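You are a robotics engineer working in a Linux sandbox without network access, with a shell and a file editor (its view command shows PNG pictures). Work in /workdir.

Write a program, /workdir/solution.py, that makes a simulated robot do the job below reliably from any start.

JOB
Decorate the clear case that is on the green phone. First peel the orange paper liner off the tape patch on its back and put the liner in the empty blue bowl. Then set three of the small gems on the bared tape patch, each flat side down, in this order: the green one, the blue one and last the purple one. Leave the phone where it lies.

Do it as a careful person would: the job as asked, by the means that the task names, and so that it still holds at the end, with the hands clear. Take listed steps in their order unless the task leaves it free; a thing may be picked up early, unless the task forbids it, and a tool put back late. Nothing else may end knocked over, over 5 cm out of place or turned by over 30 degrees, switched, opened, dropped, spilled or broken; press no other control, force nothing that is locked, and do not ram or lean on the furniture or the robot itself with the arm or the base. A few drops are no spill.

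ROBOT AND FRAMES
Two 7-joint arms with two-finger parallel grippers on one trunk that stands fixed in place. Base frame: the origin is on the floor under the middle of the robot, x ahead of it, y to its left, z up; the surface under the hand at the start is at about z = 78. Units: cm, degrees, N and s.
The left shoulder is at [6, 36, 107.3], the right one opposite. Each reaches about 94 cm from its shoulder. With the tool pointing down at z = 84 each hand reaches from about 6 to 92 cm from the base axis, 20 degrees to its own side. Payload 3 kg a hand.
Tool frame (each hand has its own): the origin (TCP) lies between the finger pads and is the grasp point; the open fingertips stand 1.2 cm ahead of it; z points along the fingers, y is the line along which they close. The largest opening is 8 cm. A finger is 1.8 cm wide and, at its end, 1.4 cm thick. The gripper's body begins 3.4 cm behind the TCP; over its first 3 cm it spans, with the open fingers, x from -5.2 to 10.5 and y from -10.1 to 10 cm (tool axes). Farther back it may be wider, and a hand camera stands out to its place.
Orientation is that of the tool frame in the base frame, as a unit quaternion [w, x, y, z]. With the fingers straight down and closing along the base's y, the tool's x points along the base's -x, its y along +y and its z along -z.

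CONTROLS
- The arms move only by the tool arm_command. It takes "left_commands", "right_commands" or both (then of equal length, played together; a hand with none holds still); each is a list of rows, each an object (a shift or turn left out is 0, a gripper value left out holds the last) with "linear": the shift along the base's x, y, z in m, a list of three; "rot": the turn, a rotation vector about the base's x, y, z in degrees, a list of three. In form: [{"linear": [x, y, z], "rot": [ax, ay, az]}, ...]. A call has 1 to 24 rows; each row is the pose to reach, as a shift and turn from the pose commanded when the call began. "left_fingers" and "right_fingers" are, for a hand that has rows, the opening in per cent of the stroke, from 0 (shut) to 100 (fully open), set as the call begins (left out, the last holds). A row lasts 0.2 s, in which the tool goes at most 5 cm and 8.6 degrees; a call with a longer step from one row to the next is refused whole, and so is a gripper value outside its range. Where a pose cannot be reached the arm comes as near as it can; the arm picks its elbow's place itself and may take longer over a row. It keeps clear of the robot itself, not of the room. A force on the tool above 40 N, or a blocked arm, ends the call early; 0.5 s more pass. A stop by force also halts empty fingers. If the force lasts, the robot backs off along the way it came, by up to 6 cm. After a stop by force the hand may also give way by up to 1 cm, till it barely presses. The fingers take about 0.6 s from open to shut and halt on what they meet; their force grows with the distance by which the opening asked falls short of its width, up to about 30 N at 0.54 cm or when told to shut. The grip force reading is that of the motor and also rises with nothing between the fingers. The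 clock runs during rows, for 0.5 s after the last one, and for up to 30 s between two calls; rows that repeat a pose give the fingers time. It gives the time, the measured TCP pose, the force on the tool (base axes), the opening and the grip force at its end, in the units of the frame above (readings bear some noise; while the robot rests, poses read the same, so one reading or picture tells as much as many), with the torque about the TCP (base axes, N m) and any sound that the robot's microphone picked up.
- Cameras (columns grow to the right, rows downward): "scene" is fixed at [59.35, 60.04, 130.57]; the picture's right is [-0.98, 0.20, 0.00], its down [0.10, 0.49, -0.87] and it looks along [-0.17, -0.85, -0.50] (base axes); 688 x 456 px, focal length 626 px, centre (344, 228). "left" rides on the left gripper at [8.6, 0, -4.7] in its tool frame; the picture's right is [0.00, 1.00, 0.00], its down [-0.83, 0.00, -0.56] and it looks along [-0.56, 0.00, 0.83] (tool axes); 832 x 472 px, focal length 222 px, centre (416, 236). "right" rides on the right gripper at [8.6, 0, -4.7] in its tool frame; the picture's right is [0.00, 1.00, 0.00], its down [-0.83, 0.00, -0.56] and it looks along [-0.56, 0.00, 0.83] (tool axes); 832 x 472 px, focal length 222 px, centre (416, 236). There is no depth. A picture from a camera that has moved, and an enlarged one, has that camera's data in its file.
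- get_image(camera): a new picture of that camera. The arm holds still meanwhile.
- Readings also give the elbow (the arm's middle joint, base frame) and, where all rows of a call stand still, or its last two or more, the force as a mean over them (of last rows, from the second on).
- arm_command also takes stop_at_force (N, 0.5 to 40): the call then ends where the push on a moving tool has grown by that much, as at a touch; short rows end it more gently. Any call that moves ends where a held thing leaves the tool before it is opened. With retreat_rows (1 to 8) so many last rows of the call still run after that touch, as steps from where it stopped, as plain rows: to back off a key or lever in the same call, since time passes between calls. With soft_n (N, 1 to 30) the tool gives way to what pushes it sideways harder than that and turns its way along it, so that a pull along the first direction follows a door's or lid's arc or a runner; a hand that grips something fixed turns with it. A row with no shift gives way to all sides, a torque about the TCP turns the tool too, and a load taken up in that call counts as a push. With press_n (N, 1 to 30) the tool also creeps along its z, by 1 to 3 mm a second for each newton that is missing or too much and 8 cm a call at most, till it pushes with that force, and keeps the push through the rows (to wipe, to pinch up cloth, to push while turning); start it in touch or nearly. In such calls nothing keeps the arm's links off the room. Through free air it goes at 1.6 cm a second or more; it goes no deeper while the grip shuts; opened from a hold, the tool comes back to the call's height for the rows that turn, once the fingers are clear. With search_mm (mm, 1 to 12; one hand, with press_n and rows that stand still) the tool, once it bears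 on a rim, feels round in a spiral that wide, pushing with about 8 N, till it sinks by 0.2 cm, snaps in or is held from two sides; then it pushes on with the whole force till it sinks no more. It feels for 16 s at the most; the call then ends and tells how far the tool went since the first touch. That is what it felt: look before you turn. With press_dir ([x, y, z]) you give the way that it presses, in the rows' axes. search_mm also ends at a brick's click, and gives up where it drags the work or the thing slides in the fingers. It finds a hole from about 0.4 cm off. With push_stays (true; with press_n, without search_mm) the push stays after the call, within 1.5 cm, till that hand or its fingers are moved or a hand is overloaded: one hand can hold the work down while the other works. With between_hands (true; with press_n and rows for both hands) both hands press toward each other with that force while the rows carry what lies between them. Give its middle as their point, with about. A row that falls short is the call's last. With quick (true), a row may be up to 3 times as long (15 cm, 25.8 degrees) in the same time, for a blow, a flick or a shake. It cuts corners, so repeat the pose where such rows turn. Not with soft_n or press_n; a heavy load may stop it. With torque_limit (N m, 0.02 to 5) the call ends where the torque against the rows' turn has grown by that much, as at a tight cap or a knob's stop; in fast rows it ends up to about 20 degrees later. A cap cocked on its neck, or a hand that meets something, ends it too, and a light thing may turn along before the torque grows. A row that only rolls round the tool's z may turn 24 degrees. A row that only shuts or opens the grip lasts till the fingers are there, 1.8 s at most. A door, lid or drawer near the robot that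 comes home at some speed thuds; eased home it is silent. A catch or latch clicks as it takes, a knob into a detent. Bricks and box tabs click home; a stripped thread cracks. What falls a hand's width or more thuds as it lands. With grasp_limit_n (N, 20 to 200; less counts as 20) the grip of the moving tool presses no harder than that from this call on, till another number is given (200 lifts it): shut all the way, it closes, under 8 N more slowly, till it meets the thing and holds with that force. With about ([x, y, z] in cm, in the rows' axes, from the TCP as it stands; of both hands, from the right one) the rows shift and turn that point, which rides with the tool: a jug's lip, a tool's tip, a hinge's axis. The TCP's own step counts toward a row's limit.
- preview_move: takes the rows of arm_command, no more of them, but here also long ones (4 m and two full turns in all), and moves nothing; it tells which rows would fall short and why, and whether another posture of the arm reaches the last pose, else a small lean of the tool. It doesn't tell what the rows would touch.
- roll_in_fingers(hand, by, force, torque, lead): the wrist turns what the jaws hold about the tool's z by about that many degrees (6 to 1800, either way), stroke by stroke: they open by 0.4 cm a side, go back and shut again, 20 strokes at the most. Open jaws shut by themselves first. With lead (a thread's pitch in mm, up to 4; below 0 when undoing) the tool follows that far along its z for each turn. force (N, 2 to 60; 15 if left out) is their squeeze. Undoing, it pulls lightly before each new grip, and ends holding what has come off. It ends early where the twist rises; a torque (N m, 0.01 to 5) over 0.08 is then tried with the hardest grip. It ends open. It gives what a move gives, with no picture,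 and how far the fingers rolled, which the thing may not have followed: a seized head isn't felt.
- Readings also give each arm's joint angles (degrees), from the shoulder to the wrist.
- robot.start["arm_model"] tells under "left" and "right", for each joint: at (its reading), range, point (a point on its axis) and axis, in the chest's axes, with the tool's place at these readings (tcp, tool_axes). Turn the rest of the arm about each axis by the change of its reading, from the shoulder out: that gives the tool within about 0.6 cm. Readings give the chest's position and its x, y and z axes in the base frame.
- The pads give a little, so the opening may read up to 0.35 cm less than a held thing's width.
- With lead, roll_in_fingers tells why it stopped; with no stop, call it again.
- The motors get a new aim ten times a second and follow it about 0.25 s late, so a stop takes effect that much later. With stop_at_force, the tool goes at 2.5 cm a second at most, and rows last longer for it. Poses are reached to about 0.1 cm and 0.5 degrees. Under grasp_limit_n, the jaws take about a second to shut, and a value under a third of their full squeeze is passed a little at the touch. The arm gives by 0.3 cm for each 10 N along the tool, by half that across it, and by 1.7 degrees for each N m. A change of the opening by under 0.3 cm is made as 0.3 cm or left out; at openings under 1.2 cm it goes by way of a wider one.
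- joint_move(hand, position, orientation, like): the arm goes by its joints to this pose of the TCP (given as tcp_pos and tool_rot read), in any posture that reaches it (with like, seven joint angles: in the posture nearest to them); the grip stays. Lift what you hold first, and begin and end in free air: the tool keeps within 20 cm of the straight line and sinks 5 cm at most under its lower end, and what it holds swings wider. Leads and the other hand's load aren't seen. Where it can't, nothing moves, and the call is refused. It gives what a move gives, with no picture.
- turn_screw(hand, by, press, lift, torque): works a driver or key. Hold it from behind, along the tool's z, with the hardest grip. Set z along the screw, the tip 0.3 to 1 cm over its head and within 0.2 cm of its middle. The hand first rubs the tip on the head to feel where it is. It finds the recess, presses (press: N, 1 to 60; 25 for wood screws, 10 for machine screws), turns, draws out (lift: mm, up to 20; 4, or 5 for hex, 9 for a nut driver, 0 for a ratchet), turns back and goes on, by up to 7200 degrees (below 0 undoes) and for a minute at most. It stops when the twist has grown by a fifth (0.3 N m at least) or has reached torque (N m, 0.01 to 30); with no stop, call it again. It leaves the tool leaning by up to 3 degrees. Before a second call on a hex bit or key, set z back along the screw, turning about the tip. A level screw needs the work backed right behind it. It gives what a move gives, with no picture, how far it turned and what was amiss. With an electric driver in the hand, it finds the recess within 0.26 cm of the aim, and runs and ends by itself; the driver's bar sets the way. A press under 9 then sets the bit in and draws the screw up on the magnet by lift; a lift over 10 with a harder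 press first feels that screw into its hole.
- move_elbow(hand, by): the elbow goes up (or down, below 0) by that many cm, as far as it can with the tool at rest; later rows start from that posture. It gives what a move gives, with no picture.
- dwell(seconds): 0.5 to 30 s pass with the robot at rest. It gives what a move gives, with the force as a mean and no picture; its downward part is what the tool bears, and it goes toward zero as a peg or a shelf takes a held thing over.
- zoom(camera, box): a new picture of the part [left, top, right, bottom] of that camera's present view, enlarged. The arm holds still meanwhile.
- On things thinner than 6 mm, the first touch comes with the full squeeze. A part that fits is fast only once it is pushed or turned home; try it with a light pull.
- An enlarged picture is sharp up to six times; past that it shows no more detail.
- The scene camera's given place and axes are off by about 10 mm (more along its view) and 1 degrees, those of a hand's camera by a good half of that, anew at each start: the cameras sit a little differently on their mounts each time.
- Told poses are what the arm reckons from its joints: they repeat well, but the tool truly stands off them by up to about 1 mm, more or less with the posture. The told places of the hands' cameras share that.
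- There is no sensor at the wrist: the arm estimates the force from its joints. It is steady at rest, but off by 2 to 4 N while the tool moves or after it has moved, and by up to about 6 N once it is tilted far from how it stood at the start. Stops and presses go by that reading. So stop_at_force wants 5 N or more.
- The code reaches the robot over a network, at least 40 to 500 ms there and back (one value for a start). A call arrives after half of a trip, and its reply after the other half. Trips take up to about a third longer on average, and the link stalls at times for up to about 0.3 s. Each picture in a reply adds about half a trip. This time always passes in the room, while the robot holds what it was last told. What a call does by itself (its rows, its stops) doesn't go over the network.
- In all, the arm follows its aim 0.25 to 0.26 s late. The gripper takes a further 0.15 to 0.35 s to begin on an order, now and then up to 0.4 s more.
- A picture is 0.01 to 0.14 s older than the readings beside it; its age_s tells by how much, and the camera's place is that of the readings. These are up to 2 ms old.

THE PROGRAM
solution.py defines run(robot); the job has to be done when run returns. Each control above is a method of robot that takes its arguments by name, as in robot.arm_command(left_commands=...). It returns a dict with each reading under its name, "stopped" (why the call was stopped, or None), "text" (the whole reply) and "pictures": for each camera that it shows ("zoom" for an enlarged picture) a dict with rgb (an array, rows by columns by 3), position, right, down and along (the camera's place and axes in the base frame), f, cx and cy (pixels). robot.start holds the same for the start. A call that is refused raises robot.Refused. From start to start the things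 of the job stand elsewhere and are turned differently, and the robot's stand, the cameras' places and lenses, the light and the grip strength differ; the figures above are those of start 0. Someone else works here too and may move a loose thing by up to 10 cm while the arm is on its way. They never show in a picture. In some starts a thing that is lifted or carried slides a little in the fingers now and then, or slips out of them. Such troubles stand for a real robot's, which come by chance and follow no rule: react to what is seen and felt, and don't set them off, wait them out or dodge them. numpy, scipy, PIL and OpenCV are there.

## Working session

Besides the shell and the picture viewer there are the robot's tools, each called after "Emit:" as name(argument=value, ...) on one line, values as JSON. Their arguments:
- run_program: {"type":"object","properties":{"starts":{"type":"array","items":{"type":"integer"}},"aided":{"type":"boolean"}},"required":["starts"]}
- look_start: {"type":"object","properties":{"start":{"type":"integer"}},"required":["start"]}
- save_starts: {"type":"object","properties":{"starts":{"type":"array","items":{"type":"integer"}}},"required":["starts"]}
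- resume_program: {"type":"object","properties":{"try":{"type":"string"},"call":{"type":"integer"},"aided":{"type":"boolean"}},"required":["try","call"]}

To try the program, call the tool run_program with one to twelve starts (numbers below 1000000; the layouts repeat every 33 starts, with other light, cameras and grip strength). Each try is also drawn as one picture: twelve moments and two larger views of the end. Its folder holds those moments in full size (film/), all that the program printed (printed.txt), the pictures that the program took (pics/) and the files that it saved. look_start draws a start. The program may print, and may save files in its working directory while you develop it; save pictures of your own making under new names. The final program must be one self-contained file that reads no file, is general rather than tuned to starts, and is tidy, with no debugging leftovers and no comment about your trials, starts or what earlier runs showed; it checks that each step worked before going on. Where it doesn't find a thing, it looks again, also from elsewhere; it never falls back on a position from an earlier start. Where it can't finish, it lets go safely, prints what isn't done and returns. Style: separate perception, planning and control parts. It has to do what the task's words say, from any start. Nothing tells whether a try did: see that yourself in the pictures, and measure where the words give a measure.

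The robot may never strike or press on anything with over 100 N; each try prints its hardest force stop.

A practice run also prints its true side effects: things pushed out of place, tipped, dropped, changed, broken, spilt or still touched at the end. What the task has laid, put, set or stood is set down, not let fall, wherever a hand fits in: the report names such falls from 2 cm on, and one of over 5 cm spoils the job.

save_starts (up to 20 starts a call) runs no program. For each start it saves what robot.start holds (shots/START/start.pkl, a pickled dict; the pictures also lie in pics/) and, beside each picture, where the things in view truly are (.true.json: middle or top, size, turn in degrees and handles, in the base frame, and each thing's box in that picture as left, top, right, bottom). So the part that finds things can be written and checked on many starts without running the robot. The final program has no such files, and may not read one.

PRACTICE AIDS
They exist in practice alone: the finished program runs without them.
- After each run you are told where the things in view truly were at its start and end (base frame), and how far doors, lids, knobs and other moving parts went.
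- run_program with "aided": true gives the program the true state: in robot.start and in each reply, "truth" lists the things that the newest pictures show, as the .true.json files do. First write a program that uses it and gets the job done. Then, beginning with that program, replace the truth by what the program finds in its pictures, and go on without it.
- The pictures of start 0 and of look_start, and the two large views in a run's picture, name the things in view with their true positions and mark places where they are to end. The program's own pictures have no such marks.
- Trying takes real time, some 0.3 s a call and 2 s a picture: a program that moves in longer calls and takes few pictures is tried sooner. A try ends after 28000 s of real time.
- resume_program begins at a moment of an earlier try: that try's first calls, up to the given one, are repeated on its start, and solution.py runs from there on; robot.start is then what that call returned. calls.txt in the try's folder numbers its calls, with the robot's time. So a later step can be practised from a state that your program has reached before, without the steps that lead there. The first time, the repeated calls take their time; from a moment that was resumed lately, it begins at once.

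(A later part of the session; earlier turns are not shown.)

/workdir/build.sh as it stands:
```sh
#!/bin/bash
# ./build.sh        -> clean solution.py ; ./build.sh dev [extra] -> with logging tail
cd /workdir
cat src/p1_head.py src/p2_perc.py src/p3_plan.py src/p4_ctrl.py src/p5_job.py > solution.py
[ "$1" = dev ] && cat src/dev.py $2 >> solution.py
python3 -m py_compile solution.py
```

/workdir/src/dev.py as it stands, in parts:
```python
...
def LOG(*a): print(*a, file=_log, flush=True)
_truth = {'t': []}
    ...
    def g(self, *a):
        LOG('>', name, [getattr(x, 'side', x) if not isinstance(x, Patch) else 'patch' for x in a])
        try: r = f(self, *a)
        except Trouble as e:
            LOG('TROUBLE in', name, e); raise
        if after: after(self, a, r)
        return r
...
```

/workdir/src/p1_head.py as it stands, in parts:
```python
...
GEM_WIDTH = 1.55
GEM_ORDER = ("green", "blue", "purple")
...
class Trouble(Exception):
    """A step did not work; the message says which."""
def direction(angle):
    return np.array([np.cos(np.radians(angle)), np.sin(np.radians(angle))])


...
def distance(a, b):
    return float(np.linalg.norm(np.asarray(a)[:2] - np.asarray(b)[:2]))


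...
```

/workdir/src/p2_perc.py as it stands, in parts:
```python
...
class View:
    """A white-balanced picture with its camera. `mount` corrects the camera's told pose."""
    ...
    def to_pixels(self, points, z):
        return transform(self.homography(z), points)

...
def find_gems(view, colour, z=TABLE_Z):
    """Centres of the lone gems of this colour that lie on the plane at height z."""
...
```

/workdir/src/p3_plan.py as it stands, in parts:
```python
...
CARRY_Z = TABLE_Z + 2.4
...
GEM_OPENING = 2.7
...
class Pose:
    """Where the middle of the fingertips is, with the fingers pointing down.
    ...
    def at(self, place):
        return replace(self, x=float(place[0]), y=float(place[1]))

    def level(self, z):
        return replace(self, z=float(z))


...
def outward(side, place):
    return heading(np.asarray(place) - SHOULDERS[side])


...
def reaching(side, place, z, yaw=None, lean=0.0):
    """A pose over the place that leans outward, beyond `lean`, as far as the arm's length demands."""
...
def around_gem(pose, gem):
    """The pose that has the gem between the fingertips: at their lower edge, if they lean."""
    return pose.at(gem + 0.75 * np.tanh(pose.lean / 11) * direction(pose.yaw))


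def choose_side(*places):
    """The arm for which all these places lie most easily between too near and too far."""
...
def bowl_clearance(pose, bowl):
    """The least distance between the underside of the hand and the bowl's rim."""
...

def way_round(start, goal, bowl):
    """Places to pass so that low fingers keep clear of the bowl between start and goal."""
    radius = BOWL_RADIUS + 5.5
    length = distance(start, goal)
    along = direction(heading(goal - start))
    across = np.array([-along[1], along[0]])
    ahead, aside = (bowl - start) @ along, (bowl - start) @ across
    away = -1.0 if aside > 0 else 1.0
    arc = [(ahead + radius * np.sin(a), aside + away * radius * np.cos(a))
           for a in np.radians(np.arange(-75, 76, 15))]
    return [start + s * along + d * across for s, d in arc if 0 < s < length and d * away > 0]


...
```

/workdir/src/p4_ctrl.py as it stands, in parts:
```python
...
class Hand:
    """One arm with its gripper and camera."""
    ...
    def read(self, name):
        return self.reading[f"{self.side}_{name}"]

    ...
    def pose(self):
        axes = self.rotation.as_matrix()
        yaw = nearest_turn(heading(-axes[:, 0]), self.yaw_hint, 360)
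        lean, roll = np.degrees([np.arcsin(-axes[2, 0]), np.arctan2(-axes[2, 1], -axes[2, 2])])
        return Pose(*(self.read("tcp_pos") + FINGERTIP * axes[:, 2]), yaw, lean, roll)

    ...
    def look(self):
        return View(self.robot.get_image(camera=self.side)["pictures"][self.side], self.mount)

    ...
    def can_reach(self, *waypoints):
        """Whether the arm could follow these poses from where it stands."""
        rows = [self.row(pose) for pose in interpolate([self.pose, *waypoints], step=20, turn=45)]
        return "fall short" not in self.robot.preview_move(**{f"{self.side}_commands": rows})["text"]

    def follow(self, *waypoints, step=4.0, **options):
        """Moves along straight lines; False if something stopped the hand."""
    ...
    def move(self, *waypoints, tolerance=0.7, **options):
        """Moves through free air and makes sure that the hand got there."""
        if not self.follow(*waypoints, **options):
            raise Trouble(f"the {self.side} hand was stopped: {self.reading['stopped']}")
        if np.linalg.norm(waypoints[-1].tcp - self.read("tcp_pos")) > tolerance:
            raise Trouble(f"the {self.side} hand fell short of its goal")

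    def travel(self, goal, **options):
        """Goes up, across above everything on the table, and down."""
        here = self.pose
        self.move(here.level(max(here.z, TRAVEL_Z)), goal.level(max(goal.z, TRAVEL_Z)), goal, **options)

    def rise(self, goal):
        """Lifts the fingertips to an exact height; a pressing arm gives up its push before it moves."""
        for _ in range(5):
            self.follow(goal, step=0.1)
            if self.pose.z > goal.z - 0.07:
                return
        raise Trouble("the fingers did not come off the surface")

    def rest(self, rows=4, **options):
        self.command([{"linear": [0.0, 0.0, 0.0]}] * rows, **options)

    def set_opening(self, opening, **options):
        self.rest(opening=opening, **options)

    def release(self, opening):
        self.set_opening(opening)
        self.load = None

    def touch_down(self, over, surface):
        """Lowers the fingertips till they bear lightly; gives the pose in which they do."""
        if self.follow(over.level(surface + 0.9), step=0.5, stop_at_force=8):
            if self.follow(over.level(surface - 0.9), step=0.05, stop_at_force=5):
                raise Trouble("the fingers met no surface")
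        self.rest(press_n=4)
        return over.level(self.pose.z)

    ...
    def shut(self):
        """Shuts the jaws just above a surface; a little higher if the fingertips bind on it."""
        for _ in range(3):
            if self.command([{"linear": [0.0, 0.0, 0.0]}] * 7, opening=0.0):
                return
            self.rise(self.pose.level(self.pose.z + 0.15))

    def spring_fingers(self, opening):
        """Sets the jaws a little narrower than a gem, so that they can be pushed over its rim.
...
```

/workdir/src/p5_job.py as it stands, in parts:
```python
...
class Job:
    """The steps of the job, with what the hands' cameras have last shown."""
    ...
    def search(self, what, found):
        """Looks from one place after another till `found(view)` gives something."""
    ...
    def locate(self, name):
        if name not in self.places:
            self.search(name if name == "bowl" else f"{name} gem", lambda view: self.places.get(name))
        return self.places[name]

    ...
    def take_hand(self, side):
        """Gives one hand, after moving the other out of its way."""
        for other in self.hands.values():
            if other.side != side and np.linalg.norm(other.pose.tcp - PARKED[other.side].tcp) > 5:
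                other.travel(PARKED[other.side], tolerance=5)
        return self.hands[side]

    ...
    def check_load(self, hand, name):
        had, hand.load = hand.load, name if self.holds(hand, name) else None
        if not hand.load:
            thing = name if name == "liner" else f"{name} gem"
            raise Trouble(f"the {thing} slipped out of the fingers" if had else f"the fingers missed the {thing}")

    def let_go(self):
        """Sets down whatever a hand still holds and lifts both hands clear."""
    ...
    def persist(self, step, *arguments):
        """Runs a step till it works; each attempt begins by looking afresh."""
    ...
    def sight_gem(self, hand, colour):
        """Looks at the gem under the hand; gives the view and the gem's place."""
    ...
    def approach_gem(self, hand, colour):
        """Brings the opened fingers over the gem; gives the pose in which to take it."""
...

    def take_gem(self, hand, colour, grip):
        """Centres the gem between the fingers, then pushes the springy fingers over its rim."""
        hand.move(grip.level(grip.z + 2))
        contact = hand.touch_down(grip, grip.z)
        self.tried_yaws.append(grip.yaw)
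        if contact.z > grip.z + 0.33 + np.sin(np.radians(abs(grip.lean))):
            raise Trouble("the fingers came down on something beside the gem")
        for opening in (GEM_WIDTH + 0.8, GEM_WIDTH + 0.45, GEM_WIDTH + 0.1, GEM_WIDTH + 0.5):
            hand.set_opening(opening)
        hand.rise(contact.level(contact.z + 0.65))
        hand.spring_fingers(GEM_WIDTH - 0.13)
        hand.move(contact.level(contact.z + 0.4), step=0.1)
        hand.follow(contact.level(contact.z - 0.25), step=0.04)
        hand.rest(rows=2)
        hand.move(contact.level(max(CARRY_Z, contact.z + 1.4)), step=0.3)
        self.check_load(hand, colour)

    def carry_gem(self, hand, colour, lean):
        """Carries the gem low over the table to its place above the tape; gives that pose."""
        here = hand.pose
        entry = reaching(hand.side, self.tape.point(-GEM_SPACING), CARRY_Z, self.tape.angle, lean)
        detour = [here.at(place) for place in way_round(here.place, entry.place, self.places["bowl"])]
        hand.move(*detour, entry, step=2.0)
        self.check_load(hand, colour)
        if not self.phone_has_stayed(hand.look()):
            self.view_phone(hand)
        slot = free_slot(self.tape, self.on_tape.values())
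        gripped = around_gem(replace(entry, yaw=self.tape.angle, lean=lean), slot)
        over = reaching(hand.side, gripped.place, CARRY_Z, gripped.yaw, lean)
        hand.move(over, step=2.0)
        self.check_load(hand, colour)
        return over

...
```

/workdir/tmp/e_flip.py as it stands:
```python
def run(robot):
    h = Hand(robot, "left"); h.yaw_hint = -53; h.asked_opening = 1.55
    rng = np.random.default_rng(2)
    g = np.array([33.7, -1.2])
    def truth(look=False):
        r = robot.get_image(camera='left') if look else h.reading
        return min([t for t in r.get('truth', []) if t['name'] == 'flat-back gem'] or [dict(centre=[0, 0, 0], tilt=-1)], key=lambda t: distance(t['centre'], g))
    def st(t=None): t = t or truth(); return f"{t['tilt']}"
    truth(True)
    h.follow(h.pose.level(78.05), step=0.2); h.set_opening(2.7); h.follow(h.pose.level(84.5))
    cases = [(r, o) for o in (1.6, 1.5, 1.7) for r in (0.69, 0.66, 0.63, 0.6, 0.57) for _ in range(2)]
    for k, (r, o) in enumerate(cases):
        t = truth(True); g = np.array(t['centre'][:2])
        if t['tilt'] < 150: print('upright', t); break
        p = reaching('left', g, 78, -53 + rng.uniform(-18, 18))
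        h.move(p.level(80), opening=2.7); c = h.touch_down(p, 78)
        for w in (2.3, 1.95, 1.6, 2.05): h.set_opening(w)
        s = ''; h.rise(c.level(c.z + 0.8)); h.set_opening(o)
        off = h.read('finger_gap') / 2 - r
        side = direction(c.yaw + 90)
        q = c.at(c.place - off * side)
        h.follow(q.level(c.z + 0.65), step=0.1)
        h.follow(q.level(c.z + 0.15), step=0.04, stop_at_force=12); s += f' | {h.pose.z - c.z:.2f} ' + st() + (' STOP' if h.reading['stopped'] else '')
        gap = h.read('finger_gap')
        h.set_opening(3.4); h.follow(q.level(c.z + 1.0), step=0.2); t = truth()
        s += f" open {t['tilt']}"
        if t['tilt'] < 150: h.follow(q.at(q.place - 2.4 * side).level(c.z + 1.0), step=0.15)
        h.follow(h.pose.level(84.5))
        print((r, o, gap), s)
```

View /workdir/runs/043_start19/film.png

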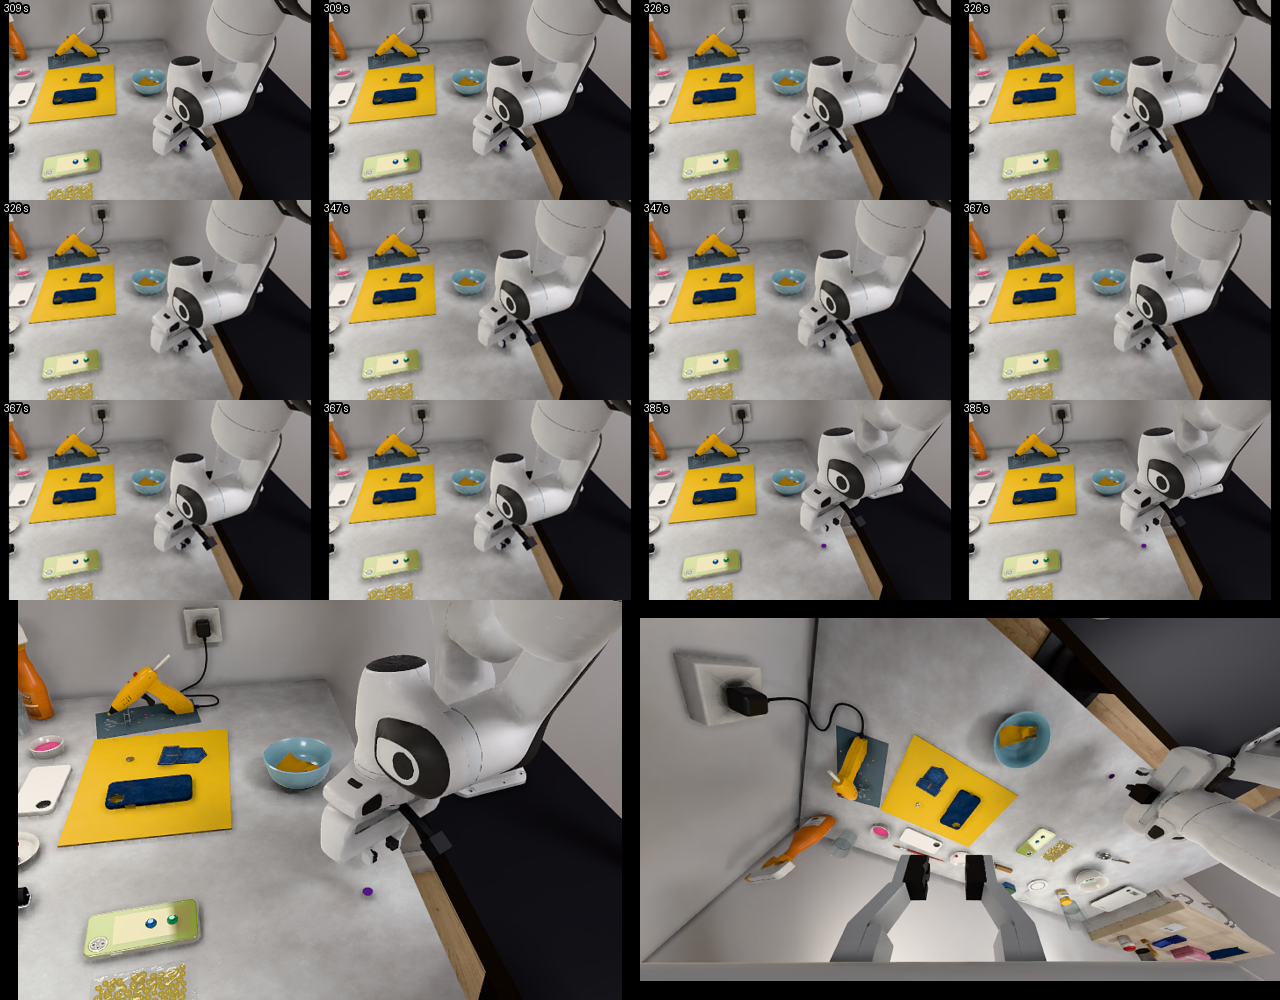

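```bash
cd /workdir && grep MOUNT runs/033_start19/log.txt && python3 - <<'E'
s=open('tmp/e_flip.py').read()
s=s.replace("""        t = truth(True); g = np.array(t['centre'][:2])
        if t['tilt'] < 150: print('upright', t); break
""","""        t = truth(True); g = np.array(t['centre'][:2]) if t['tilt'] >= 0 else find_gems(h.look(), 'purple', 78.4)[0]
        if 0 <= t['tilt'] < 150: print('upright', t); break
""").replace("if t['tilt'] < 150: h.follow","if 0 <= t['tilt'] < 150: h.follow")
import re
m=re.search(r'MOUNT \d \[(.*?)\]',open('runs/033_start19/log.txt').read()).group(1).split()
s=s.replace("    rng =", f"    h.mount = np.array({[float(x) for x in m]})\n    rng =")
s=s.replace("h.follow(q.at(q.place - 2.4 * side).level(c.z + 1.0), step=0.15)","h.follow(q.at(q.place - 2.4 * side).level(c.z + 1.0), step=0.15)")
s=s.replace("-53 + rng.uniform(-18, 18))","-53 + rng.uniform(-18, 18) - (100 if distance(g, (33.7, -1.2)) > 2 and g[0] < 33 else 0) * 0)")
s=s.replace("side = direction(c.yaw + 90)","side = direction(c.yaw + 90) * (1 if g[0] < 34 else -1) * -1")
open('tmp/e_flip.py','w').write(s)
E
./build.sh dev tmp/e_flip.py
```

```text
MOUNT 5 [ 0.11  0.74 -0.72  0.51  0.05  0.09] 0.17
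MOUNT 5 [ 0.68  0.11 -0.05  0.31 -0.31 -0.04] 0.09
```

Emit:
resume_program(try="runs/033_start19", call=174, aided=true)

```text
start 19: the program ran to its end; ended at 1254 s after 518 calls; force stops 3, the hardest at 40 N; side effects: gem tipped; picture: runs/044_start19/film.png
truly, at the start (base frame, cm): orange tape liner middle [63.6, -0.1, 79.0], its own corners [[58.1, 2.1, 79.0], [58.5, -3.0, 79.0], [69.0, -2.2, 79.0], [68.6, 2.9, 79.0]], 100% lying open; soaking bowl middle [38.7, -33.4, 81.0], turned -158.0 degrees; flat-back gem middle [72.4, -9.6, 78.2], turned -122.0 degrees; taped case back top [63.7, 0.0, 79.0], turned -86.0 degrees; flat-back gem middle [31.4, 2.3, 78.2], turned -25.0 degrees; flat-back gem middle [33.7, -1.2, 78.2], turned -99.0 degrees; water bead pouch middle [64.7, 11.4, 78.6]; denim phone case middle [67.0, -33.5, 78.9], turned -89.0 degrees; bead bowl middle [69.0, 36.0, 80.8], turned -90.0 degrees; clear phone case middle [64.9, 0.1, 78.5], turned -86.0 degrees; phone middle [64.9, 0.1, 78.5], turned -86.0 degrees; yellow backdrop board middle [66.5, -38.5, 78.2], turned -91.0 degrees; denim pocket middle [62.2, -46.1, 78.6], its own corners [[58.0, -42.6, 78.5], [57.3, -48.6, 78.5], [62.2, -49.8, 78.8], [63.1, -42.6, 78.7]], 77% lying open; spoon middle [55.5, 36.0, 78.9], turned -82.0 degrees; charging pad middle [88.0, 23.5, 78.4], turned -90.0 degrees; rubber hand roller middle [85.1, -2.1, 78.8], turned -86.0 degrees
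truly, at the end (base frame, cm): orange tape liner middle [38.1, -34.0, 80.2], its own corners [[36.1, -29.8, 80.2], [34.6, -31.0, 80.8], [39.5, -38.8, 81.3], [43.1, -35.3, 80.2]], 77% lying open; soaking bowl middle [38.7, -33.4, 81.0], turned -158.0 degrees; flat-back gem middle [61.5, -0.2, 79.3], turned -142.0 degrees; taped case back top [64.4, 0.0, 79.0], turned -87.0 degrees; flat-back gem middle [64.4, -0.1, 79.3], turned -106.0 degrees; flat-back gem middle [33.4, -1.5, 78.2], turned -10.0 degrees; clear phone case middle [65.6, 0.1, 78.5], turned -87.0 degrees; phone middle [65.6, 0.1, 78.5], turned -87.0 degrees; water bead pouch middle [64.7, 11.4, 78.6]; loaded glue stick middle [64.8, -66.4, 90.7], slid to 0.0 (shut 0.0, open 4.6); glue gun plug middle [55.0, -79.2, 93.4], turned 180.0 degrees; spoon middle [55.5, 36.0, 78.9], turned -82.0 degrees; denim pocket middle [62.2, -46.1, 78.6], its own corners [[58.0, -42.6, 78.5], [57.3, -48.6, 78.5], [62.2, -49.8, 78.8], [63.1, -42.6, 78.7]], 77% lying open
truly, parts that move: loaded glue stick slides from 0 (shut) to 46 (open) mm: 0 at the start, 0 to 0 on the way, 0 at the end
(0.69, 1.6, 1.58)  | 0.13 180 open 180
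(0.69, 1.6, 1.58)  | 0.17 180 open 180
(0.66, 1.6, 1.62)  | 0.21 180 open 180
(0.66, 1.6, 1.6)  | 0.09 113 open 113
(0.63, 1.6, 1.6)  | 0.13 114 open 113
(0.63, 1.6, 1.65)  | 0.11 113 open 113
(0.6, 1.6, 1.6)  | 0.43 162 open 180
(0.6, 1.6, 1.62)  | 0.46 175 open 180
(0.57, 1.6, 1.6)  | 0.10 165 open 180
(0.57, 1.6, 1.62)  | 0.42 161 open 180
(0.69, 1.5, 1.5)  | 0.20 179 open 180
(0.69, 1.5, 1.5)  | 0.15 152 open 180
(0.66, 1.5, 1.48)  | 0.15 127 open 180
(0.66, 1.5, 1.48)  | 0.12 157 open 180
(0.63, 1.5, 1.48)  | 0.16 160 open 180
(0.63, 1.5, 1.48)  | 0.07 113 open 113
(0.6, 1.5, 1.5)  | 0.18 113 open 113
(0.6, 1.5, 1.53)  | 0.41 160 open 180
(0.57, 1.5, 1.53)  | 0.41 172 open 180
(0.57, 1.5, 1.5)  | 0.14 159 open 180
(0.69, 1.7, 1.68)  | 0.05 180 open 180
(0.69, 1.7, 1.68)  | 0.14 180 open 180
(0.66, 1.7, 1.7)  | 0.10 180 open 180
(0.66, 1.7, 1.7)  | 0.23 180 open 180
(0.63, 1.7, 1.73)  | 0.42 167 open 180
(0.63, 1.7, 1.72)  | 0.12 113 open 113
(0.6, 1.7, 1.72)  | 0.19 162 open 180
(0.6, 1.7, 1.7)  | 0.14 180 open 180
(0.57, 1.7, 1.72)  | 0.47 175 open 180
(0.57, 1.7, 1.73)  | 0.51 180 STOP open 180
```

```bash
cd /workdir
cat > tmp/e_flip.py <<'E'


def run(robot):
    h = Hand(robot, "left"); h.yaw_hint = -53; h.asked_opening = 1.55
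    h.mount = np.array([0.11, 0.74, -0.72, 0.51, 0.05, 0.09])
    rng = np.random.default_rng(3)
    g = np.array([33.7, -1.2])
    def truth(look=False):
        r = robot.get_image(camera='left') if look else h.reading
        return min([t for t in r.get('truth', []) if t['name'] == 'flat-back gem'] or [dict(centre=[0, 0, 0], tilt=181)], key=lambda t: distance(t['centre'], g))
    def st(t=None): t = t or truth(); return f"{t['tilt']}"
    truth(True)
    h.follow(h.pose.level(78.05), step=0.2); h.set_opening(2.7); h.follow(h.pose.level(84.5))
    heights = [1.2, 1.0, 0.8] * 3
    for k in range(24):
        t = truth(True); g = np.array(t['centre'][:2]) if t['tilt'] <= 180 else find_gems(h.look(), 'purple', 78.4)[0]
        if t['tilt'] < 150 or not heights: print('done', t); break
        p = reaching('left', g, 78, -53 + rng.uniform(-18, 18))
        h.move(p.level(80), opening=2.7); c = h.touch_down(p, 78)
        for w in (2.3, 1.95, 1.6, 2.05): h.set_opening(w)
        s = ''; h.rise(c.level(c.z + 0.8)); h.set_opening(1.55)
        side = direction(c.yaw + 90) * (-1 if g[0] < 34 else 1)
        for r in np.arange(0.55, 0.72, 0.025):
            q = c.at(c.place - (h.read('finger_gap') / 2 - r) * side)
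            h.follow(q.level(c.z + 0.7), step=0.1)
            h.follow(q.level(c.z + 0.15), step=0.04); s += f' {r:.2f}:{h.pose.z - c.z:.2f}/' + st()
            if h.pose.z < c.z + 0.3: break
            h.rise(q.level(c.z + 0.7))
        h.set_opening(3.4); t = truth()
        s += f" open {t['tilt']}"
        if t['tilt'] < 150:
            z = heights.pop(0); s += f' sweep z{z}:'
            h.follow(q.level(c.z + z), step=0.2)
            for d in np.arange(1.2, 3.4, 0.2):
                h.follow(q.at(q.place + d * side).level(c.z + z), step=0.1); t = truth()
                s += f" {t['tilt']}({(np.array(t['centre'][:2]) - c.place) @ side:.1f})"
                if t['tilt'] < 92: break
            h.follow(q.at(q.place - 2.4 * side).level(c.z + z), step=0.15); s += ' back ' + st()
        h.follow(h.pose.level(84.5))
        print(s)
E
./build.sh dev tmp/e_flip.py
```

```text
(no output)
```

Emit:
resume_program(try="runs/033_start19", call=174, aided=true)

```text
start 19: the program ran to its end; ended at 778 s after 264 calls; force stops 0; side effects: none; picture: runs/045_start19/film.png
truly, at the start (base frame, cm): orange tape liner middle [63.6, -0.1, 79.0], its own corners [[58.1, 2.1, 79.0], [58.5, -3.0, 79.0], [69.0, -2.2, 79.0], [68.6, 2.9, 79.0]], 100% lying open; soaking bowl middle [38.7, -33.4, 81.0], turned -158.0 degrees; flat-back gem middle [72.4, -9.6, 78.2], turned -122.0 degrees; taped case back top [63.7, 0.0, 79.0], turned -86.0 degrees; flat-back gem middle [31.4, 2.3, 78.2], turned -25.0 degrees; flat-back gem middle [33.7, -1.2, 78.2], turned -99.0 degrees; water bead pouch middle [64.7, 11.4, 78.6]; denim phone case middle [67.0, -33.5, 78.9], turned -89.0 degrees; bead bowl middle [69.0, 36.0, 80.8], turned -90.0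 degrees; clear phone case middle [64.9, 0.1, 78.5], turned -86.0 degrees; phone middle [64.9, 0.1, 78.5], turned -86.0 degrees; yellow backdrop board middle [66.5, -38.5, 78.2], turned -91.0 degrees; denim pocket middle [62.2, -46.1, 78.6], its own corners [[58.0, -42.6, 78.5], [57.3, -48.6, 78.5], [62.2, -49.8, 78.8], [63.1, -42.6, 78.7]], 77% lying open; spoon middle [55.5, 36.0, 78.9], turned -82.0 degrees; charging pad middle [88.0, 23.5, 78.4], turned -90.0 degrees; rubber hand roller middle [85.1, -2.1, 78.8], turned -86.0 degrees
truly, at the end (base frame, cm): orange tape liner middle [38.1, -34.0, 80.2], its own corners [[36.1, -29.8, 80.2], [34.6, -31.0, 80.8], [39.5, -38.8, 81.3], [43.1, -35.3, 80.2]], 77% lying open; soaking bowl middle [38.7, -33.4, 81.0], turned -158.0 degrees; flat-back gem middle [61.5, -0.2, 79.3], turned -142.0 degrees; taped case back top [64.4, 0.0, 79.0], turned -87.0 degrees; flat-back gem middle [64.4, -0.1, 79.3], turned -106.0 degrees; flat-back gem middle [32.1, -2.2, 78.2], turned -14.0 degrees; clear phone case middle [65.6, 0.1, 78.5], turned -87.0 degrees; phone middle [65.6, 0.1, 78.5], turned -87.0 degrees; water bead pouch middle [64.7, 11.4, 78.6]; loaded glue stick middle [64.8, -66.4, 90.7], slid to 0.0 (shut 0.0, open 4.6); spoon middle [55.5, 36.0, 78.9], turned -82.0 degrees; glue gun plug middle [55.0, -79.2, 93.4], turned 180.0 degrees; denim pocket middle [62.2, -46.1, 78.6], its own corners [[58.0, -42.6, 78.5], [57.3, -48.6, 78.5], [62.2, -49.8, 78.8], [63.1, -42.6, 78.7]], 77% lying open
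truly, parts that move: loaded glue stick slides from 0 (shut) to 46 (open) mm: 0 at the start, 0 to 0 on the way, 0 at the end
 0.55:0.44/173 0.58:0.16/165 open 181
 0.55:0.48/177 0.58:0.15/113 open 113 sweep z1.2: 113(0.1) 113(0.1) 113(0.1) 113(0.1) 113(0.4) 113(0.6) 113(0.8) 113(1.0) 113(1.1) 113(1.4) 113(1.7) back 180
 0.55:0.44/175 0.58:0.48/176 0.60:0.19/164 open 181
 0.55:0.43/175 0.58:0.47/179 0.60:0.43/173 0.63:0.14/113 open 113 sweep z1.0: 113(0.2) 113(0.2) 113(0.3) 113(0.4) 113(0.7) 113(0.8) 113(0.9) 113(1.3) 113(1.4) 113(1.4) 113(1.8) back 180
 0.55:0.43/175 0.58:0.48/175 0.60:0.44/172 0.63:0.05/165 open 180
 0.55:0.45/175 0.58:0.11/180 open 180
 0.55:0.48/173 0.58:0.48/170 0.60:0.15/169 open 180
 0.55:0.39/175 0.58:0.42/166 0.60:0.17/180 open 180
 0.55:0.45/175 0.58:0.47/178 0.60:0.11/68 open 0 sweep z0.8: 0(0.3) back 0
done {'name': 'flat-back gem', 'centre': [32.1, -2.2, 78.2], 'size': [1.6, 1.5, 0.5], 'yaw': -14.0, 'tilt': 0, 'foot_top_z': [78.0, 78.5]}
```

```bash
cd /workdir; cat tmp/dbg.py; cat tmp/e_cyc.py | head -50; sed -n 1,6p runs/040_start25/calls.txt | cut -c1-200; grep -n get_image runs/040_start25/calls.txt | tail -8 | cut -c1-120; ls runs/040_start25/pics | tail -6; cat runs/040_start25/pics/$(ls runs/040_start25/pics | grep json | tail -1)
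```

```text
import sys,json,glob,numpy as np
sys.path.insert(0,'/workdir')
from PIL import Image
import solution as S
def pic(f):
    j=json.load(open(f.replace('.png','.json')))
    j['rgb']=np.array(Image.open(f).convert('RGB'))
    return j
if __name__=='__main__':
    for f in sorted(glob.glob(sys.argv[1]+'/pics/*_[lr]*.png')):
        p=pic(f)
        v=S.View(p); ph=S.find_phone(v)
        print(f[-14:], v.position.round(0), None if ph is None else (ph.centre.round(1), round(ph.angle), round(ph.length,1), round(ph.width,1)))


def wedge(h, c, o, depth=0.25, step=0.04):
    h.set_opening(o); h.set_opening(o + 0.11); g = h.read('finger_gap')
    h.move(c.level(c.z + 0.4), step=0.1); h.follow(c.level(c.z - depth), step=step); h.rest(rows=2)
    return g
VARIANTS = {'A': lambda h, c: wedge(h, c, 1.42), 'F': lambda h, c: wedge(h, c, 1.47),
            'C': lambda h, c: wedge(h, c, 1.36), 'B': lambda h, c: wedge(h, c, 1.42, 0.1, 0.022)}
USE, PAIRS = ('A', 'F', 'C', 'B'), 100
1 3.6 s arm_command
2 5.1 s arm_command
3 5.3 s get_image
4 8.0 s arm_command
5 8.2 s get_image
6 11.5 s arm_command
121:121 219.2 s get_image
124:124 221.2 s get_image
142:142 257.0 s get_image
150:150 273.6 s get_image
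152:152 277.0 s get_image
155:155 279.1 s get_image
173:173 313.8 s get_image
181:181 331.0 s get_image
187_left.json
187_left.png
207_left.json
207_left.png
216_left.json
216_left.png
{"position": [60.81, 13.24, 98.08], "right": [0.3899, 0.9208, -0.0015], "down": [0.7609, -0.3213, 0.5638], "along": [0.5187, -0.221, -0.8259], "f": 222.5, "cx": 416.0, "cy": 236.0, "age_s": 0.037}
```

```bash
cd /workdir && python3 - <<'E'
s=open('src/p5_job.py').read()
old=s[s.index("    def take_gem(self"):s.index("    def carry_gem(self")]
new='''    def centre_gem(self, hand, grip):
        """Nudges the gem to the middle between the fingers; gives the pose in which they touch down."""
        hand.move(grip.level(grip.z + 2))
        contact = hand.touch_down(grip, grip.z)
        self.tried_yaws.append(grip.yaw)
        if contact.z > grip.z + 0.33 + np.sin(np.radians(abs(grip.lean))):
            raise Trouble("the fingers came down on something beside the gem")
        for opening in (GEM_WIDTH + 0.8, GEM_WIDTH + 0.45, GEM_WIDTH + 0.1, GEM_WIDTH + 0.5):
            hand.set_opening(opening)
        return contact

    def take_gem(self, hand, colour, grip):
        """Pushes the springy fingers down over the gem's rim and lifts it."""
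        contact = self.centre_gem(hand, grip)
        hand.rise(contact.level(contact.z + 0.65))
        hand.spring_fingers(GEM_WIDTH - 0.13)
        hand.move(contact.level(contact.z + 0.4), step=0.1)
        hand.follow(contact.level(contact.z - 0.25), step=0.04)
        hand.rest(rows=2)
        hand.move(contact.level(max(CARRY_Z, contact.z + 1.4)), step=0.3)
        self.check_load(hand, colour)

    def turn_gem_over(self, hand, grip):
        """Stands an upturned gem on edge by pressing on its rim, pinches its faces and tips it over."""
        contact = self.centre_gem(hand, grip)
        tipped = tipping_pose(contact, self.places["bowl"])
        raised_finger = direction(contact.yaw + np.copysign(90, -tipped.roll))
        hand.rise(contact.level(contact.z + 0.7))
        hand.set_opening(GEM_WIDTH)
        for overlap in np.arange(0.23, 0.05, -0.025):
            over = contact.at(contact.place + overlap * raised_finger)
            hand.rise(over.level(contact.z + 0.7))
            hand.follow(over.level(contact.z + 0.15), step=0.04)
            if hand.pose.z < contact.z + 0.3:
                hand.shut()
                break
        if 0.3 < hand.read("finger_gap") < 1.0:
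            hand.follow(contact.level(tipped.z), tipped, step=0.5, stop_at_force=8)
        hand.release(GEM_OPENING)

'''
s=s.replace(old,new)
open('src/p5_job.py','w').write(s)
s=open('src/p3_plan.py').read()
s=s.replace('''def way_round(''','''def tipping_pose(contact, bowl):
    """Just above the contact, rolled past a gem's tipping point to the side with more room."""
    poses = [replace(contact, z=contact.z + 1.2, roll=roll) for roll in (-24, 24)]
    return max(poses, key=lambda pose: bowl_clearance(pose, bowl))


def way_round(''')
open('src/p3_plan.py','w').write(s)
import numpy as np
from scipy.spatial.transform import Rotation as R
print(R.from_euler("ZYX",[0,180,24],degrees=True).as_matrix().round(2))
E
```

```text
[[-1.    0.    0.  ]
 [ 0.    0.91 -0.41]
 [-0.   -0.41 -0.91]]
```

```bash
cd /workdir && cat > tmp/e_turn.py <<'E'


def run(robot):
    job = Job(robot); data = []
    def tr(place, h=None):
        L = [t for t in (h.reading.get('truth', []) if h else _truth['t']) if t['name'] == 'flat-back gem']
        if not L: return 181
        t = min(L, key=lambda t: distance(t['centre'], place))
        return t['tilt'] if distance(t['centre'], place) < 3 else 182
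    def keep(kind, h, colour, place, z):
        r = robot.get_image(camera=h.side); _truth['t'] = r.get('truth', [])
        p = r['pictures'][h.side]
        t = tr(place)
        u, v = View(p, h.mount).to_pixels(place, z)
        zm = robot.zoom(camera=h.side, box=[int(u) - 70, int(v) - 40, int(u) + 70, int(v) + 40])['pictures']['zoom']
        data.append(dict(kind=kind, colour=colour, place=place, z=z, tilt=t, mount=h.mount, pic=p, zoom=zm, pose=astuple(h.pose)))
        _pk.dump(data, open('data.pkl', 'wb'))
        robot.get_image(camera=h.side)
        return t
    for side in job.hands: job.persist(job.calibrate, side)
    job.locate('bowl')
    for colour in GEM_ORDER:
        out = colour + ':'
        try:
            h = job.take_hand(choose_side(job.locate(colour)))
            def approach(): job.locate(colour); return job.approach_gem(h, colour)
            grip = job.persist(approach); gem = job.places[colour]
            keep('table', h, colour, gem, 78)
            job.take_gem(h, colour, grip); keep('hand', h, colour, h.pose.place, h.pose.z)
            c = h.touch_down(grip, 78); h.release(2.7); h.follow(c.level(84.5))
            ok = None
            for turn in (0, 40, -40, 80, -80, 120, -120):
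                g = around_gem(Pose(*gem, 78, outward(h.side, gem) + turn, -20), gem); rel = replace(g, z=81.8, lean=72)
                if min(bowl_clearance(p, job.places['bowl']) for p in (g, rel)) > 2 and distance(gem - 22 * direction(g.yaw), job.places['bowl']) > 14 and distance(gem - 12 * direction(g.yaw), job.places['bowl']) > 14 and h.can_reach(g.level(89), g, rel): ok = g; break
            if ok is None: print(out, 'no flip pose'); continue
            h.move(g.level(84.5)); _, gem = job.sight_gem(h, colour); g = around_gem(g, gem)
            job.take_gem(h, colour, g); h.move(g.level(84), replace(rel, z=84), rel); h.release(2.4); h.move(replace(rel, z=86), replace(g, z=88, lean=0))
            for k in range(8):
                job.tried_yaws.clear() if k == 0 else None
                grip = job.persist(approach); gem = job.places[colour]
                t = keep('table', h, colour, gem, 78); out += f' {t}'
                if t < 30: break
                if k == 0 or t < 150:
                    try:
                        job.take_gem(h, colour, grip); out += f"(hand {keep('hand', h, colour, h.pose.place, h.pose.z)})"
                        c = h.touch_down(grip, 78); h.release(2.7); h.follow(c.level(84.5))
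                    except Trouble: out += '(miss)'; job.let_go()
                    grip = job.persist(approach); out += f'[{tr(job.places[colour])}]'
                    if tr(job.places[colour]) < 30: continue
                job.turn_gem_over(h, grip); job.let_go()
        except (Trouble, robot.Refused) as e:
            out += f' TROUBLE {e}'; job.let_go()
        print(out)
E
./build.sh dev tmp/e_turn.py
```

```text
(no output)
```

Emit:
run_program(starts=[1,2,3,6], aided=true)

```text
start 1: the program ran to its end; ended at 400 s after 226 calls; force stops 2, the hardest at 68 N; side effects: gem tipped; gem tipped; gem on the floor; gem was dropped, not set down; pressed on wallx+ with the arm or base; picture: runs/046_start1/film.png
truly, at the start (base frame, cm): orange tape liner middle [63.6, 9.9, 79.0], its own corners [[58.2, 12.1, 79.0], [58.5, 7.0, 79.0], [69.0, 7.8, 79.0], [68.6, 12.9, 79.0]], 100% lying open; soaking bowl middle [37.6, -10.4, 81.0], turned -60.0 degrees; flat-back gem middle [73.8, -0.1, 78.2], turned -170.0 degrees; taped case back top [63.7, 10.0, 79.0], turned -86.0 degrees; flat-back gem middle [36.6, 27.0, 78.2], turned -145.0 degrees; flat-back gem middle [30.3, 18.0, 78.2], turned -92.0 degrees; denim phone case middle [67.0, -23.5, 78.9], turned -89.0 degrees; yellow backdrop board middle [66.5, -28.5, 78.2], turned -91.0 degrees; denim pocket middle [62.2, -36.2, 78.6], its own corners [[58.0, -32.6, 78.5], [57.3, -38.6, 78.5], [62.2, -39.8, 78.8], [63.1, -32.6, 78.7]], 77% lying open; spoon middle [55.5, 46.0, 78.9], turned -82.0 degrees; brass jeans button middle [72.0, -36.5, 78.6], turned -90.0 degrees; water bead pouch middle [64.7, 21.4, 78.6]; white phone case middle [87.5, -28.5, 78.5], turned -3.0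 degrees; flat-back gem middle [88.5, -12.3, 78.6], turned -90.0 degrees; flat-back gem middle [87.1, -8.2, 78.6], turned -39.0 degrees; bead bowl middle [69.0, 46.0, 80.8], turned -90.0 degrees
truly, at the end (base frame, cm): 
truly, parts that move: loaded glue stick slides from 0 (shut) to 46 (open) mm: 0 at the start, 0 to 0 on the way, 0 at the end; glue gun switch slides from 0 (shut) to 8 (open) mm: -0 at the start, -0 to -0 on the way, -0 at the end; rubber roll turns from 0 (shut) to 360 (open) degrees: 0 at the start, 0 to 0 on the way, 0 at the end; phone power key slides from 0 (shut) to 0 (open) mm: -0 at the start, -0 to -0 on the way, -0 at the end; phone volume up key slides from 0 (shut) to 0 (open) mm: -0 at the start, -0 to -0 on the way, -0 at the end; phone volume down key slides from 0 (shut) to 0 (open) mm: -0 at the start, -0 to -0 on the way, -0 at the end; volume down key cover slides from 0 (shut) to 1 (open) mm: -0 at the start, -0 to -0 on the way, -0 at the end; volume up key cover slides from 0 (shut) to 1 (open) mm: -0 at the start, -0 to -0 on the way, -0 at the end
green: TROUBLE the right hand was stopped: stopped in row 16 (right hand): the force on the tool passed its limit at 68 N (the readings are from after the stop); the commanded pose is now the measured one
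blue: TROUBLE the right hand was stopped: stopped in row 16 (right hand): the force on the tool passed its limit at 51 N (the readings are from after the stop); the commanded pose is now the measured one
Trying again: the purple gem is not where it was seen.
Trying again: the right hand was stopped: stopped in row 15 (right hand): the arm was blocked; the commanded pose is now the measured one.
Trying again: the right hand was stopped: stopped in row 3 (right hand): the arm was blocked; the commanded pose is now the measured one.
Trying again: the right hand was stopped: stopped in row 4 (right hand): the arm was blocked; the commanded pose is now the measured one.
Trying again: the right hand was stopped: stopped in row 4 (right hand): the arm was blocked; the commanded pose is now the measured one.
Trying again: the right hand was stopped: stopped in row 3 (right hand): the arm was blocked (forearm on something outside); the commanded pose is now the measured one.
Trying again: the right hand was stopped: stopped in row 3 (right hand): the arm was blocked (forearm on something outside); the commanded pose is now the measured one.
Trying again: the right hand was stopped: stopped in row 3 (right hand): the arm was blocked (forearm on something outside); the commanded pose is now the measured one.
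Trying again: the right hand was stopped: stopped in row 3 (right hand): the arm was blocked (forearm on something outside); the commanded pose is now the measured one.
purple: TROUBLE the right hand was stopped: stopped in row 3 (right hand): the arm was blocked (forearm on something outside); the commanded pose is now the measured one

start 2: the program ran to its end; ended at 210 s after 126 calls; force stops 1, the hardest at 49 N; side effects: gem tipped; gem was dropped, not set down; picture: runs/046_start2/film.png
truly, at the start (base frame, cm): orange tape liner middle [63.6, -0.1, 79.0], its own corners [[58.1, 2.1, 79.0], [58.5, -3.0, 79.0], [69.0, -2.2, 79.0], [68.6, 2.9, 79.0]], 100% lying open; soaking bowl middle [36.2, -4.7, 81.0], turned 3.0 degrees; flat-back gem middle [65.1, -13.8, 78.2], turned 76.0 degrees; taped case back top [63.7, 0.0, 79.0], turned -86.0 degrees; flat-back gem middle [50.4, 15.4, 78.2], turned -138.0 degrees; flat-back gem middle [34.4, 6.6, 78.2], turned 9.0 degrees; bead bowl middle [69.0, 36.0, 80.8], turned -90.0 degrees; spoon middle [55.5, 36.0, 78.9], turned -82.0 degrees; water bead pouch middle [64.7, 11.4, 78.6]; dry beads jar lid middle [86.0, 39.0, 83.0], turned -90.0 degrees; denim phone case middle [67.0, -33.5, 78.9], turned -89.0 degrees; charging pad middle [88.0, 23.5, 78.4], turned -90.0 degrees; dry beads jar middle [86.0, 39.0, 80.6], turned -90.0 degrees; clear phone case middle [64.9, 0.1, 78.5], turned -86.0 degrees; phone middle [64.9, 0.1, 78.5], turned -86.0 degrees; yellow backdrop board middle [66.5, -38.5, 78.2], turned -91.0 degrees
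truly, at the end (base frame, cm): 
truly, parts that move: loaded glue stick slides from 0 (shut) to 46 (open) mm: 0 at the start, 0 to 0 on the way, 0 at the end; rubber roll turns from 0 (shut) to 360 (open) degrees: 0 at the start, 0 to 0 on the way, 0 at the end; phone power key slides from 0 (shut) to 0 (open) mm: -0 at the start, -0 to -0 on the way, -0 at the end; power key cover slides from 0 (shut) to 1 (open) mm: -0 at the start, -0 to -0 on the way, -0 at the end; glue gun switch slides from 0 (shut) to 8 (open) mm: -0 at the start, -0 to -0 on the way, -0 at the end; phone volume down key slides from 0 (shut) to 0 (open) mm: -0 at the start, -0 to -0 on the way, -0 at the end; phone volume up key slides from 0 (shut) to 0 (open) mm: -0 at the start, -0 to -0 on the way, -0 at the end
green: TROUBLE the fingers missed the green gem
blue: TROUBLE the left hand was stopped: stopped in row 15 (left hand): the force on the tool passed its limit at 49 N (the readings are from after the stop); the commanded pose is now the measured one
purple: TROUBLE the left hand fell short of its goal

start 3: the program ran to its end; ended at 307 s after 173 calls; force stops 2, the hardest at 55 N; side effects: gem tipped; gem was dropped, not set down; picture: runs/046_start3/film.png
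truly, at the start (base frame, cm): orange tape liner middle [63.6, 9.9, 79.0], its own corners [[58.1, 12.1, 79.0], [58.5, 7.0, 79.0], [69.0, 7.8, 79.0], [68.6, 12.9, 79.0]], 100% lying open; soaking bowl middle [40.5, -4.5, 81.0], turned -34.0 degrees; flat-back gem middle [63.5, 0.2, 78.2], turned -146.0 degrees; taped case back top [63.7, 10.0, 79.0], turned -86.0 degrees; flat-back gem middle [26.8, 23.1, 78.2], turned 15.0 degrees; flat-back gem middle [52.3, 12.9, 78.2], turned -2.0 degrees; spoon middle [55.5, 46.0, 78.9], turned -82.0 degrees; denim phone case middle [67.0, -23.5, 78.9], turned -89.0 degrees; water bead pouch middle [64.7, 21.4, 78.6]; yellow backdrop board middle [66.5, -28.5, 78.2], turned -91.0 degrees; denim pocket middle [62.2, -36.1, 78.6], its own corners [[58.0, -32.6, 78.5], [57.3, -38.6, 78.5], [62.2, -39.8, 78.8], [63.1, -32.6, 78.7]], 77% lying open; bead bowl middle [69.0, 46.0, 80.8], turned -90.0 degrees; clear phone case middle [64.9, 10.1, 78.5], turned -86.0 degrees; phone middle [64.9, 10.1, 78.5], turned -86.0 degrees; brass jeans button middle [72.0, -36.5, 78.6], turned -90.0 degrees; flat-back gem middle [87.1, -8.1, 78.6], turned -39.0 degrees
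truly, at the end (base frame, cm): orange tape liner middle [63.6, 9.9, 79.0], its own corners [[58.1, 12.1, 79.0], [58.5, 7.0, 79.0], [69.0, 7.8, 79.0], [68.6, 12.9, 79.0]], 100% lying open; soaking bowl middle [40.5, -4.5, 81.0], turned -34.0 degrees; flat-back gem middle [53.8, 1.9, 78.2], turned -152.0 degrees; taped case back top [63.7, 10.0, 79.0], turned -86.0 degrees; flat-back gem middle [26.7, 23.2, 78.2], turned 11.0 degrees; flat-back gem middle [35.9, 6.1, 78.2], turned -116.0 degrees; clear phone case middle [64.9, 10.1, 78.5], turned -86.0 degrees; phone middle [64.9, 10.1, 78.5], turned -86.0 degrees; water bead pouch middle [64.7, 21.4, 78.6]; spoon middle [55.5, 46.0, 78.9], turned -82.0 degrees; glue gun plug middle [55.0, -69.2, 93.4], turned 180.0 degrees; rubber hand roller middle [85.1, 7.9, 78.8], turned -86.0 degrees; loaded glue stick middle [64.8, -56.4, 90.7], slid to 0.0 (shut 0.0, open 4.6); rubber roll middle [85.5, 1.5, 79.3], turned to 0.0 degrees (shut 0.0, open 360.0); bead bowl middle [69.0, 46.0, 80.8], turned -90.0 degrees; denim phone case middle [67.0, -23.5, 78.9], turned -89.0 degrees
truly, parts that move: loaded glue stick slides from 0 (shut) to 46 (open) mm: 0 at the start, 0 to 0 on the way, 0 at the end; glue gun switch slides from 0 (shut) to 8 (open) mm: -0 at the start, -0 to -0 on the way, -0 at the end; rubber roll turns from 0 (shut) to 360 (open) degrees: 0 at the start, 0 to 0 on the way, 0 at the end; phone power key slides from 0 (shut) to 0 (open) mm: -0 at the start, -0 to -0 on the way, -0 at the end; phone volume down key slides from 0 (shut) to 0 (open) mm: -0 at the start, -0 to -0 on the way, -0 at the end; volume down key cover slides from 0 (shut) to 1 (open) mm: -0 at the start, -0 to -0 on the way, -0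 at the end; volume up key cover slides from 0 (shut) to 1 (open) mm: -0 at the start, -0 to -0 on the way, -0 at the end
Trying again: the green gem has moved.
green: no flip pose
blue: no flip pose
purple: TROUBLE the left hand was stopped: stopped in row 16 (left hand): the force on the tool passed its limit at 55 N (the readings are from after the stop); the commanded pose is now the measured one

start 6: the program ran to its end; ended at 196 s after 106 calls; force stops 1, the hardest at 49 N; side effects: gem tipped; picture: runs/046_start6/film.png
truly, at the start (base frame, cm): orange tape liner middle [73.6, 4.9, 79.0], its own corners [[68.2, 7.1, 79.0], [68.5, 2.0, 79.0], [79.0, 2.8, 79.0], [78.6, 7.9, 79.0]], 100% lying open; soaking bowl middle [46.8, -30.2, 81.0], turned -144.0 degrees; flat-back gem middle [62.0, -7.9, 78.2], turned -59.0 degrees; taped case back top [73.7, 5.0, 79.0], turned -86.0 degrees; flat-back gem middle [53.3, 31.5, 78.2], turned -3.0 degrees; flat-back gem middle [43.4, 18.2, 78.2], turned -90.0 degrees; denim phone case middle [77.0, -28.5, 78.9], turned -89.0 degrees; spoon middle [65.5, 41.0, 78.9], turned -82.0 degrees; yellow backdrop board middle [76.5, -33.5, 78.2], turned -91.0 degrees; denim pocket middle [72.2, -41.2, 78.6], its own corners [[68.0, -37.6, 78.5], [67.3, -43.6, 78.5], [72.2, -44.8, 78.8], [73.1, -37.6, 78.7]], 77% lying open; water bead pouch middle [74.7, 16.4, 78.6]; bead bowl middle [79.0, 41.0, 80.8], turned -90.0 degrees; brass jeans button middle [82.0, -41.5, 78.6], turned -90.0 degrees; clear phone case middle [74.9, 5.1, 78.5], turned -86.0 degrees; phone middle [74.9, 5.1, 78.5], turned -86.0 degrees; loaded glue stick middle [74.8, -61.4, 90.7], slid to 0.0 (shut 0.0, open 4.6)
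truly, at the end (base frame, cm): orange tape liner middle [73.6, 4.9, 79.0], its own corners [[68.2, 7.1, 79.0], [68.5, 2.0, 79.0], [79.0, 2.8, 79.0], [78.6, 7.9, 79.0]], 100% lying open; soaking bowl middle [46.8, -30.2, 81.0], turned -144.0 degrees; flat-back gem middle [60.8, -8.6, 78.2], turned -154.0 degrees; taped case back top [73.7, 5.0, 79.0], turned -86.0 degrees; flat-back gem middle [53.3, 31.5, 78.2], turned -3.0 degrees; flat-back gem middle [43.4, 18.2, 78.2], turned -90.0 degrees; denim pocket middle [72.2, -41.2, 78.6], its own corners [[68.0, -37.6, 78.5], [67.3, -43.6, 78.5], [72.2, -44.8, 78.8], [73.1, -37.6, 78.7]], 77% lying open; loaded glue stick middle [74.8, -61.4, 90.7], slid to 0.0 (shut 0.0, open 4.6); glue gun plug middle [65.0, -74.2, 93.4], turned 180.0 degrees; yellow backdrop board middle [76.5, -33.5, 78.2], turned -91.0 degrees; denim phone case middle [77.0, -28.5, 78.9], turned -89.0 degrees
truly, parts that move: loaded glue stick slides from 0 (shut) to 46 (open) mm: 0 at the start, 0 to 0 on the way, 0 at the end; rubber roll turns from 0 (shut) to 360 (open) degrees: 0 at the start, 0 to 0 on the way, 0 at the end; phone power key slides from 0 (shut) to 0 (open) mm: -0 at the start, -0 to -0 on the way, -0 at the end
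green: TROUBLE the right hand was stopped: stopped in row 16 (right hand): the force on the tool passed its limit at 49 N (the readings are from after the stop); the commanded pose is now the measured one
blue: TROUBLE the right hand was stopped: stopped in row 16 (right hand): the arm was blocked; the commanded pose is now the measured one
Trying again: the right hand fell short of its goal.
Trying again: the right hand fell short of its goal.
Trying again: the right hand fell short of its goal.
Trying again: the right hand fell short of its goal.
Trying again: the right hand fell short of its goal.
Trying again: the right hand fell short of its goal.
Trying again: the right hand fell short of its goal.
Trying again: the right hand fell short of its goal.
Trying again: the right hand fell short of its goal.
purple: TROUBLE the right hand fell short of its goal
```

```bash
cd /workdir
python3 - <<'E'
s=open('tmp/e_turn.py').read()
a=s.index("            c = h.touch_down(grip, 78); h.release(2.7); h.follow(c.level(84.5))\n            ok = None")
b=s.index("            for k in range(8):")
s=s[:a]+'''            for k in range(6):
                spot = min((np.array([x, y]) for x in (48, 54) for y in ((22, 28) if h.side == 'left' else (-12, -17))), key=lambda p: -distance(p, job.places['bowl']))
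                up = reaching(h.side, spot, 89.5); h.travel(up); h.move(replace(up, lean=40, z=87.5)); h.release(2.4); h.move(up.level(95))
                job.places.pop(colour); job.look(h); job.tried_yaws.clear()
                grip = job.persist(approach); t = tr(job.places[colour]); out += f' drop{t}'
                if t > 30: break
                job.take_gem(h, colour, grip)
            else:
                c = h.touch_down(grip, 78); h.release(2.7); h.follow(c.level(84.5))
'''+s[b:]
s=s.replace("        print(out)","        print(out)\n    print('done')")
s=s.replace("    job = Job(robot); data = []","    job = Job(robot); data = []\n    import builtins; globals()['print'] = lambda *a: LOG(*a) if str(a[0]).startswith('Trying') else builtins.print(*a)")
open('tmp/e_turn.py','w').write(s)
E
./build.sh dev tmp/e_turn.py
```

```text
(no output)
```

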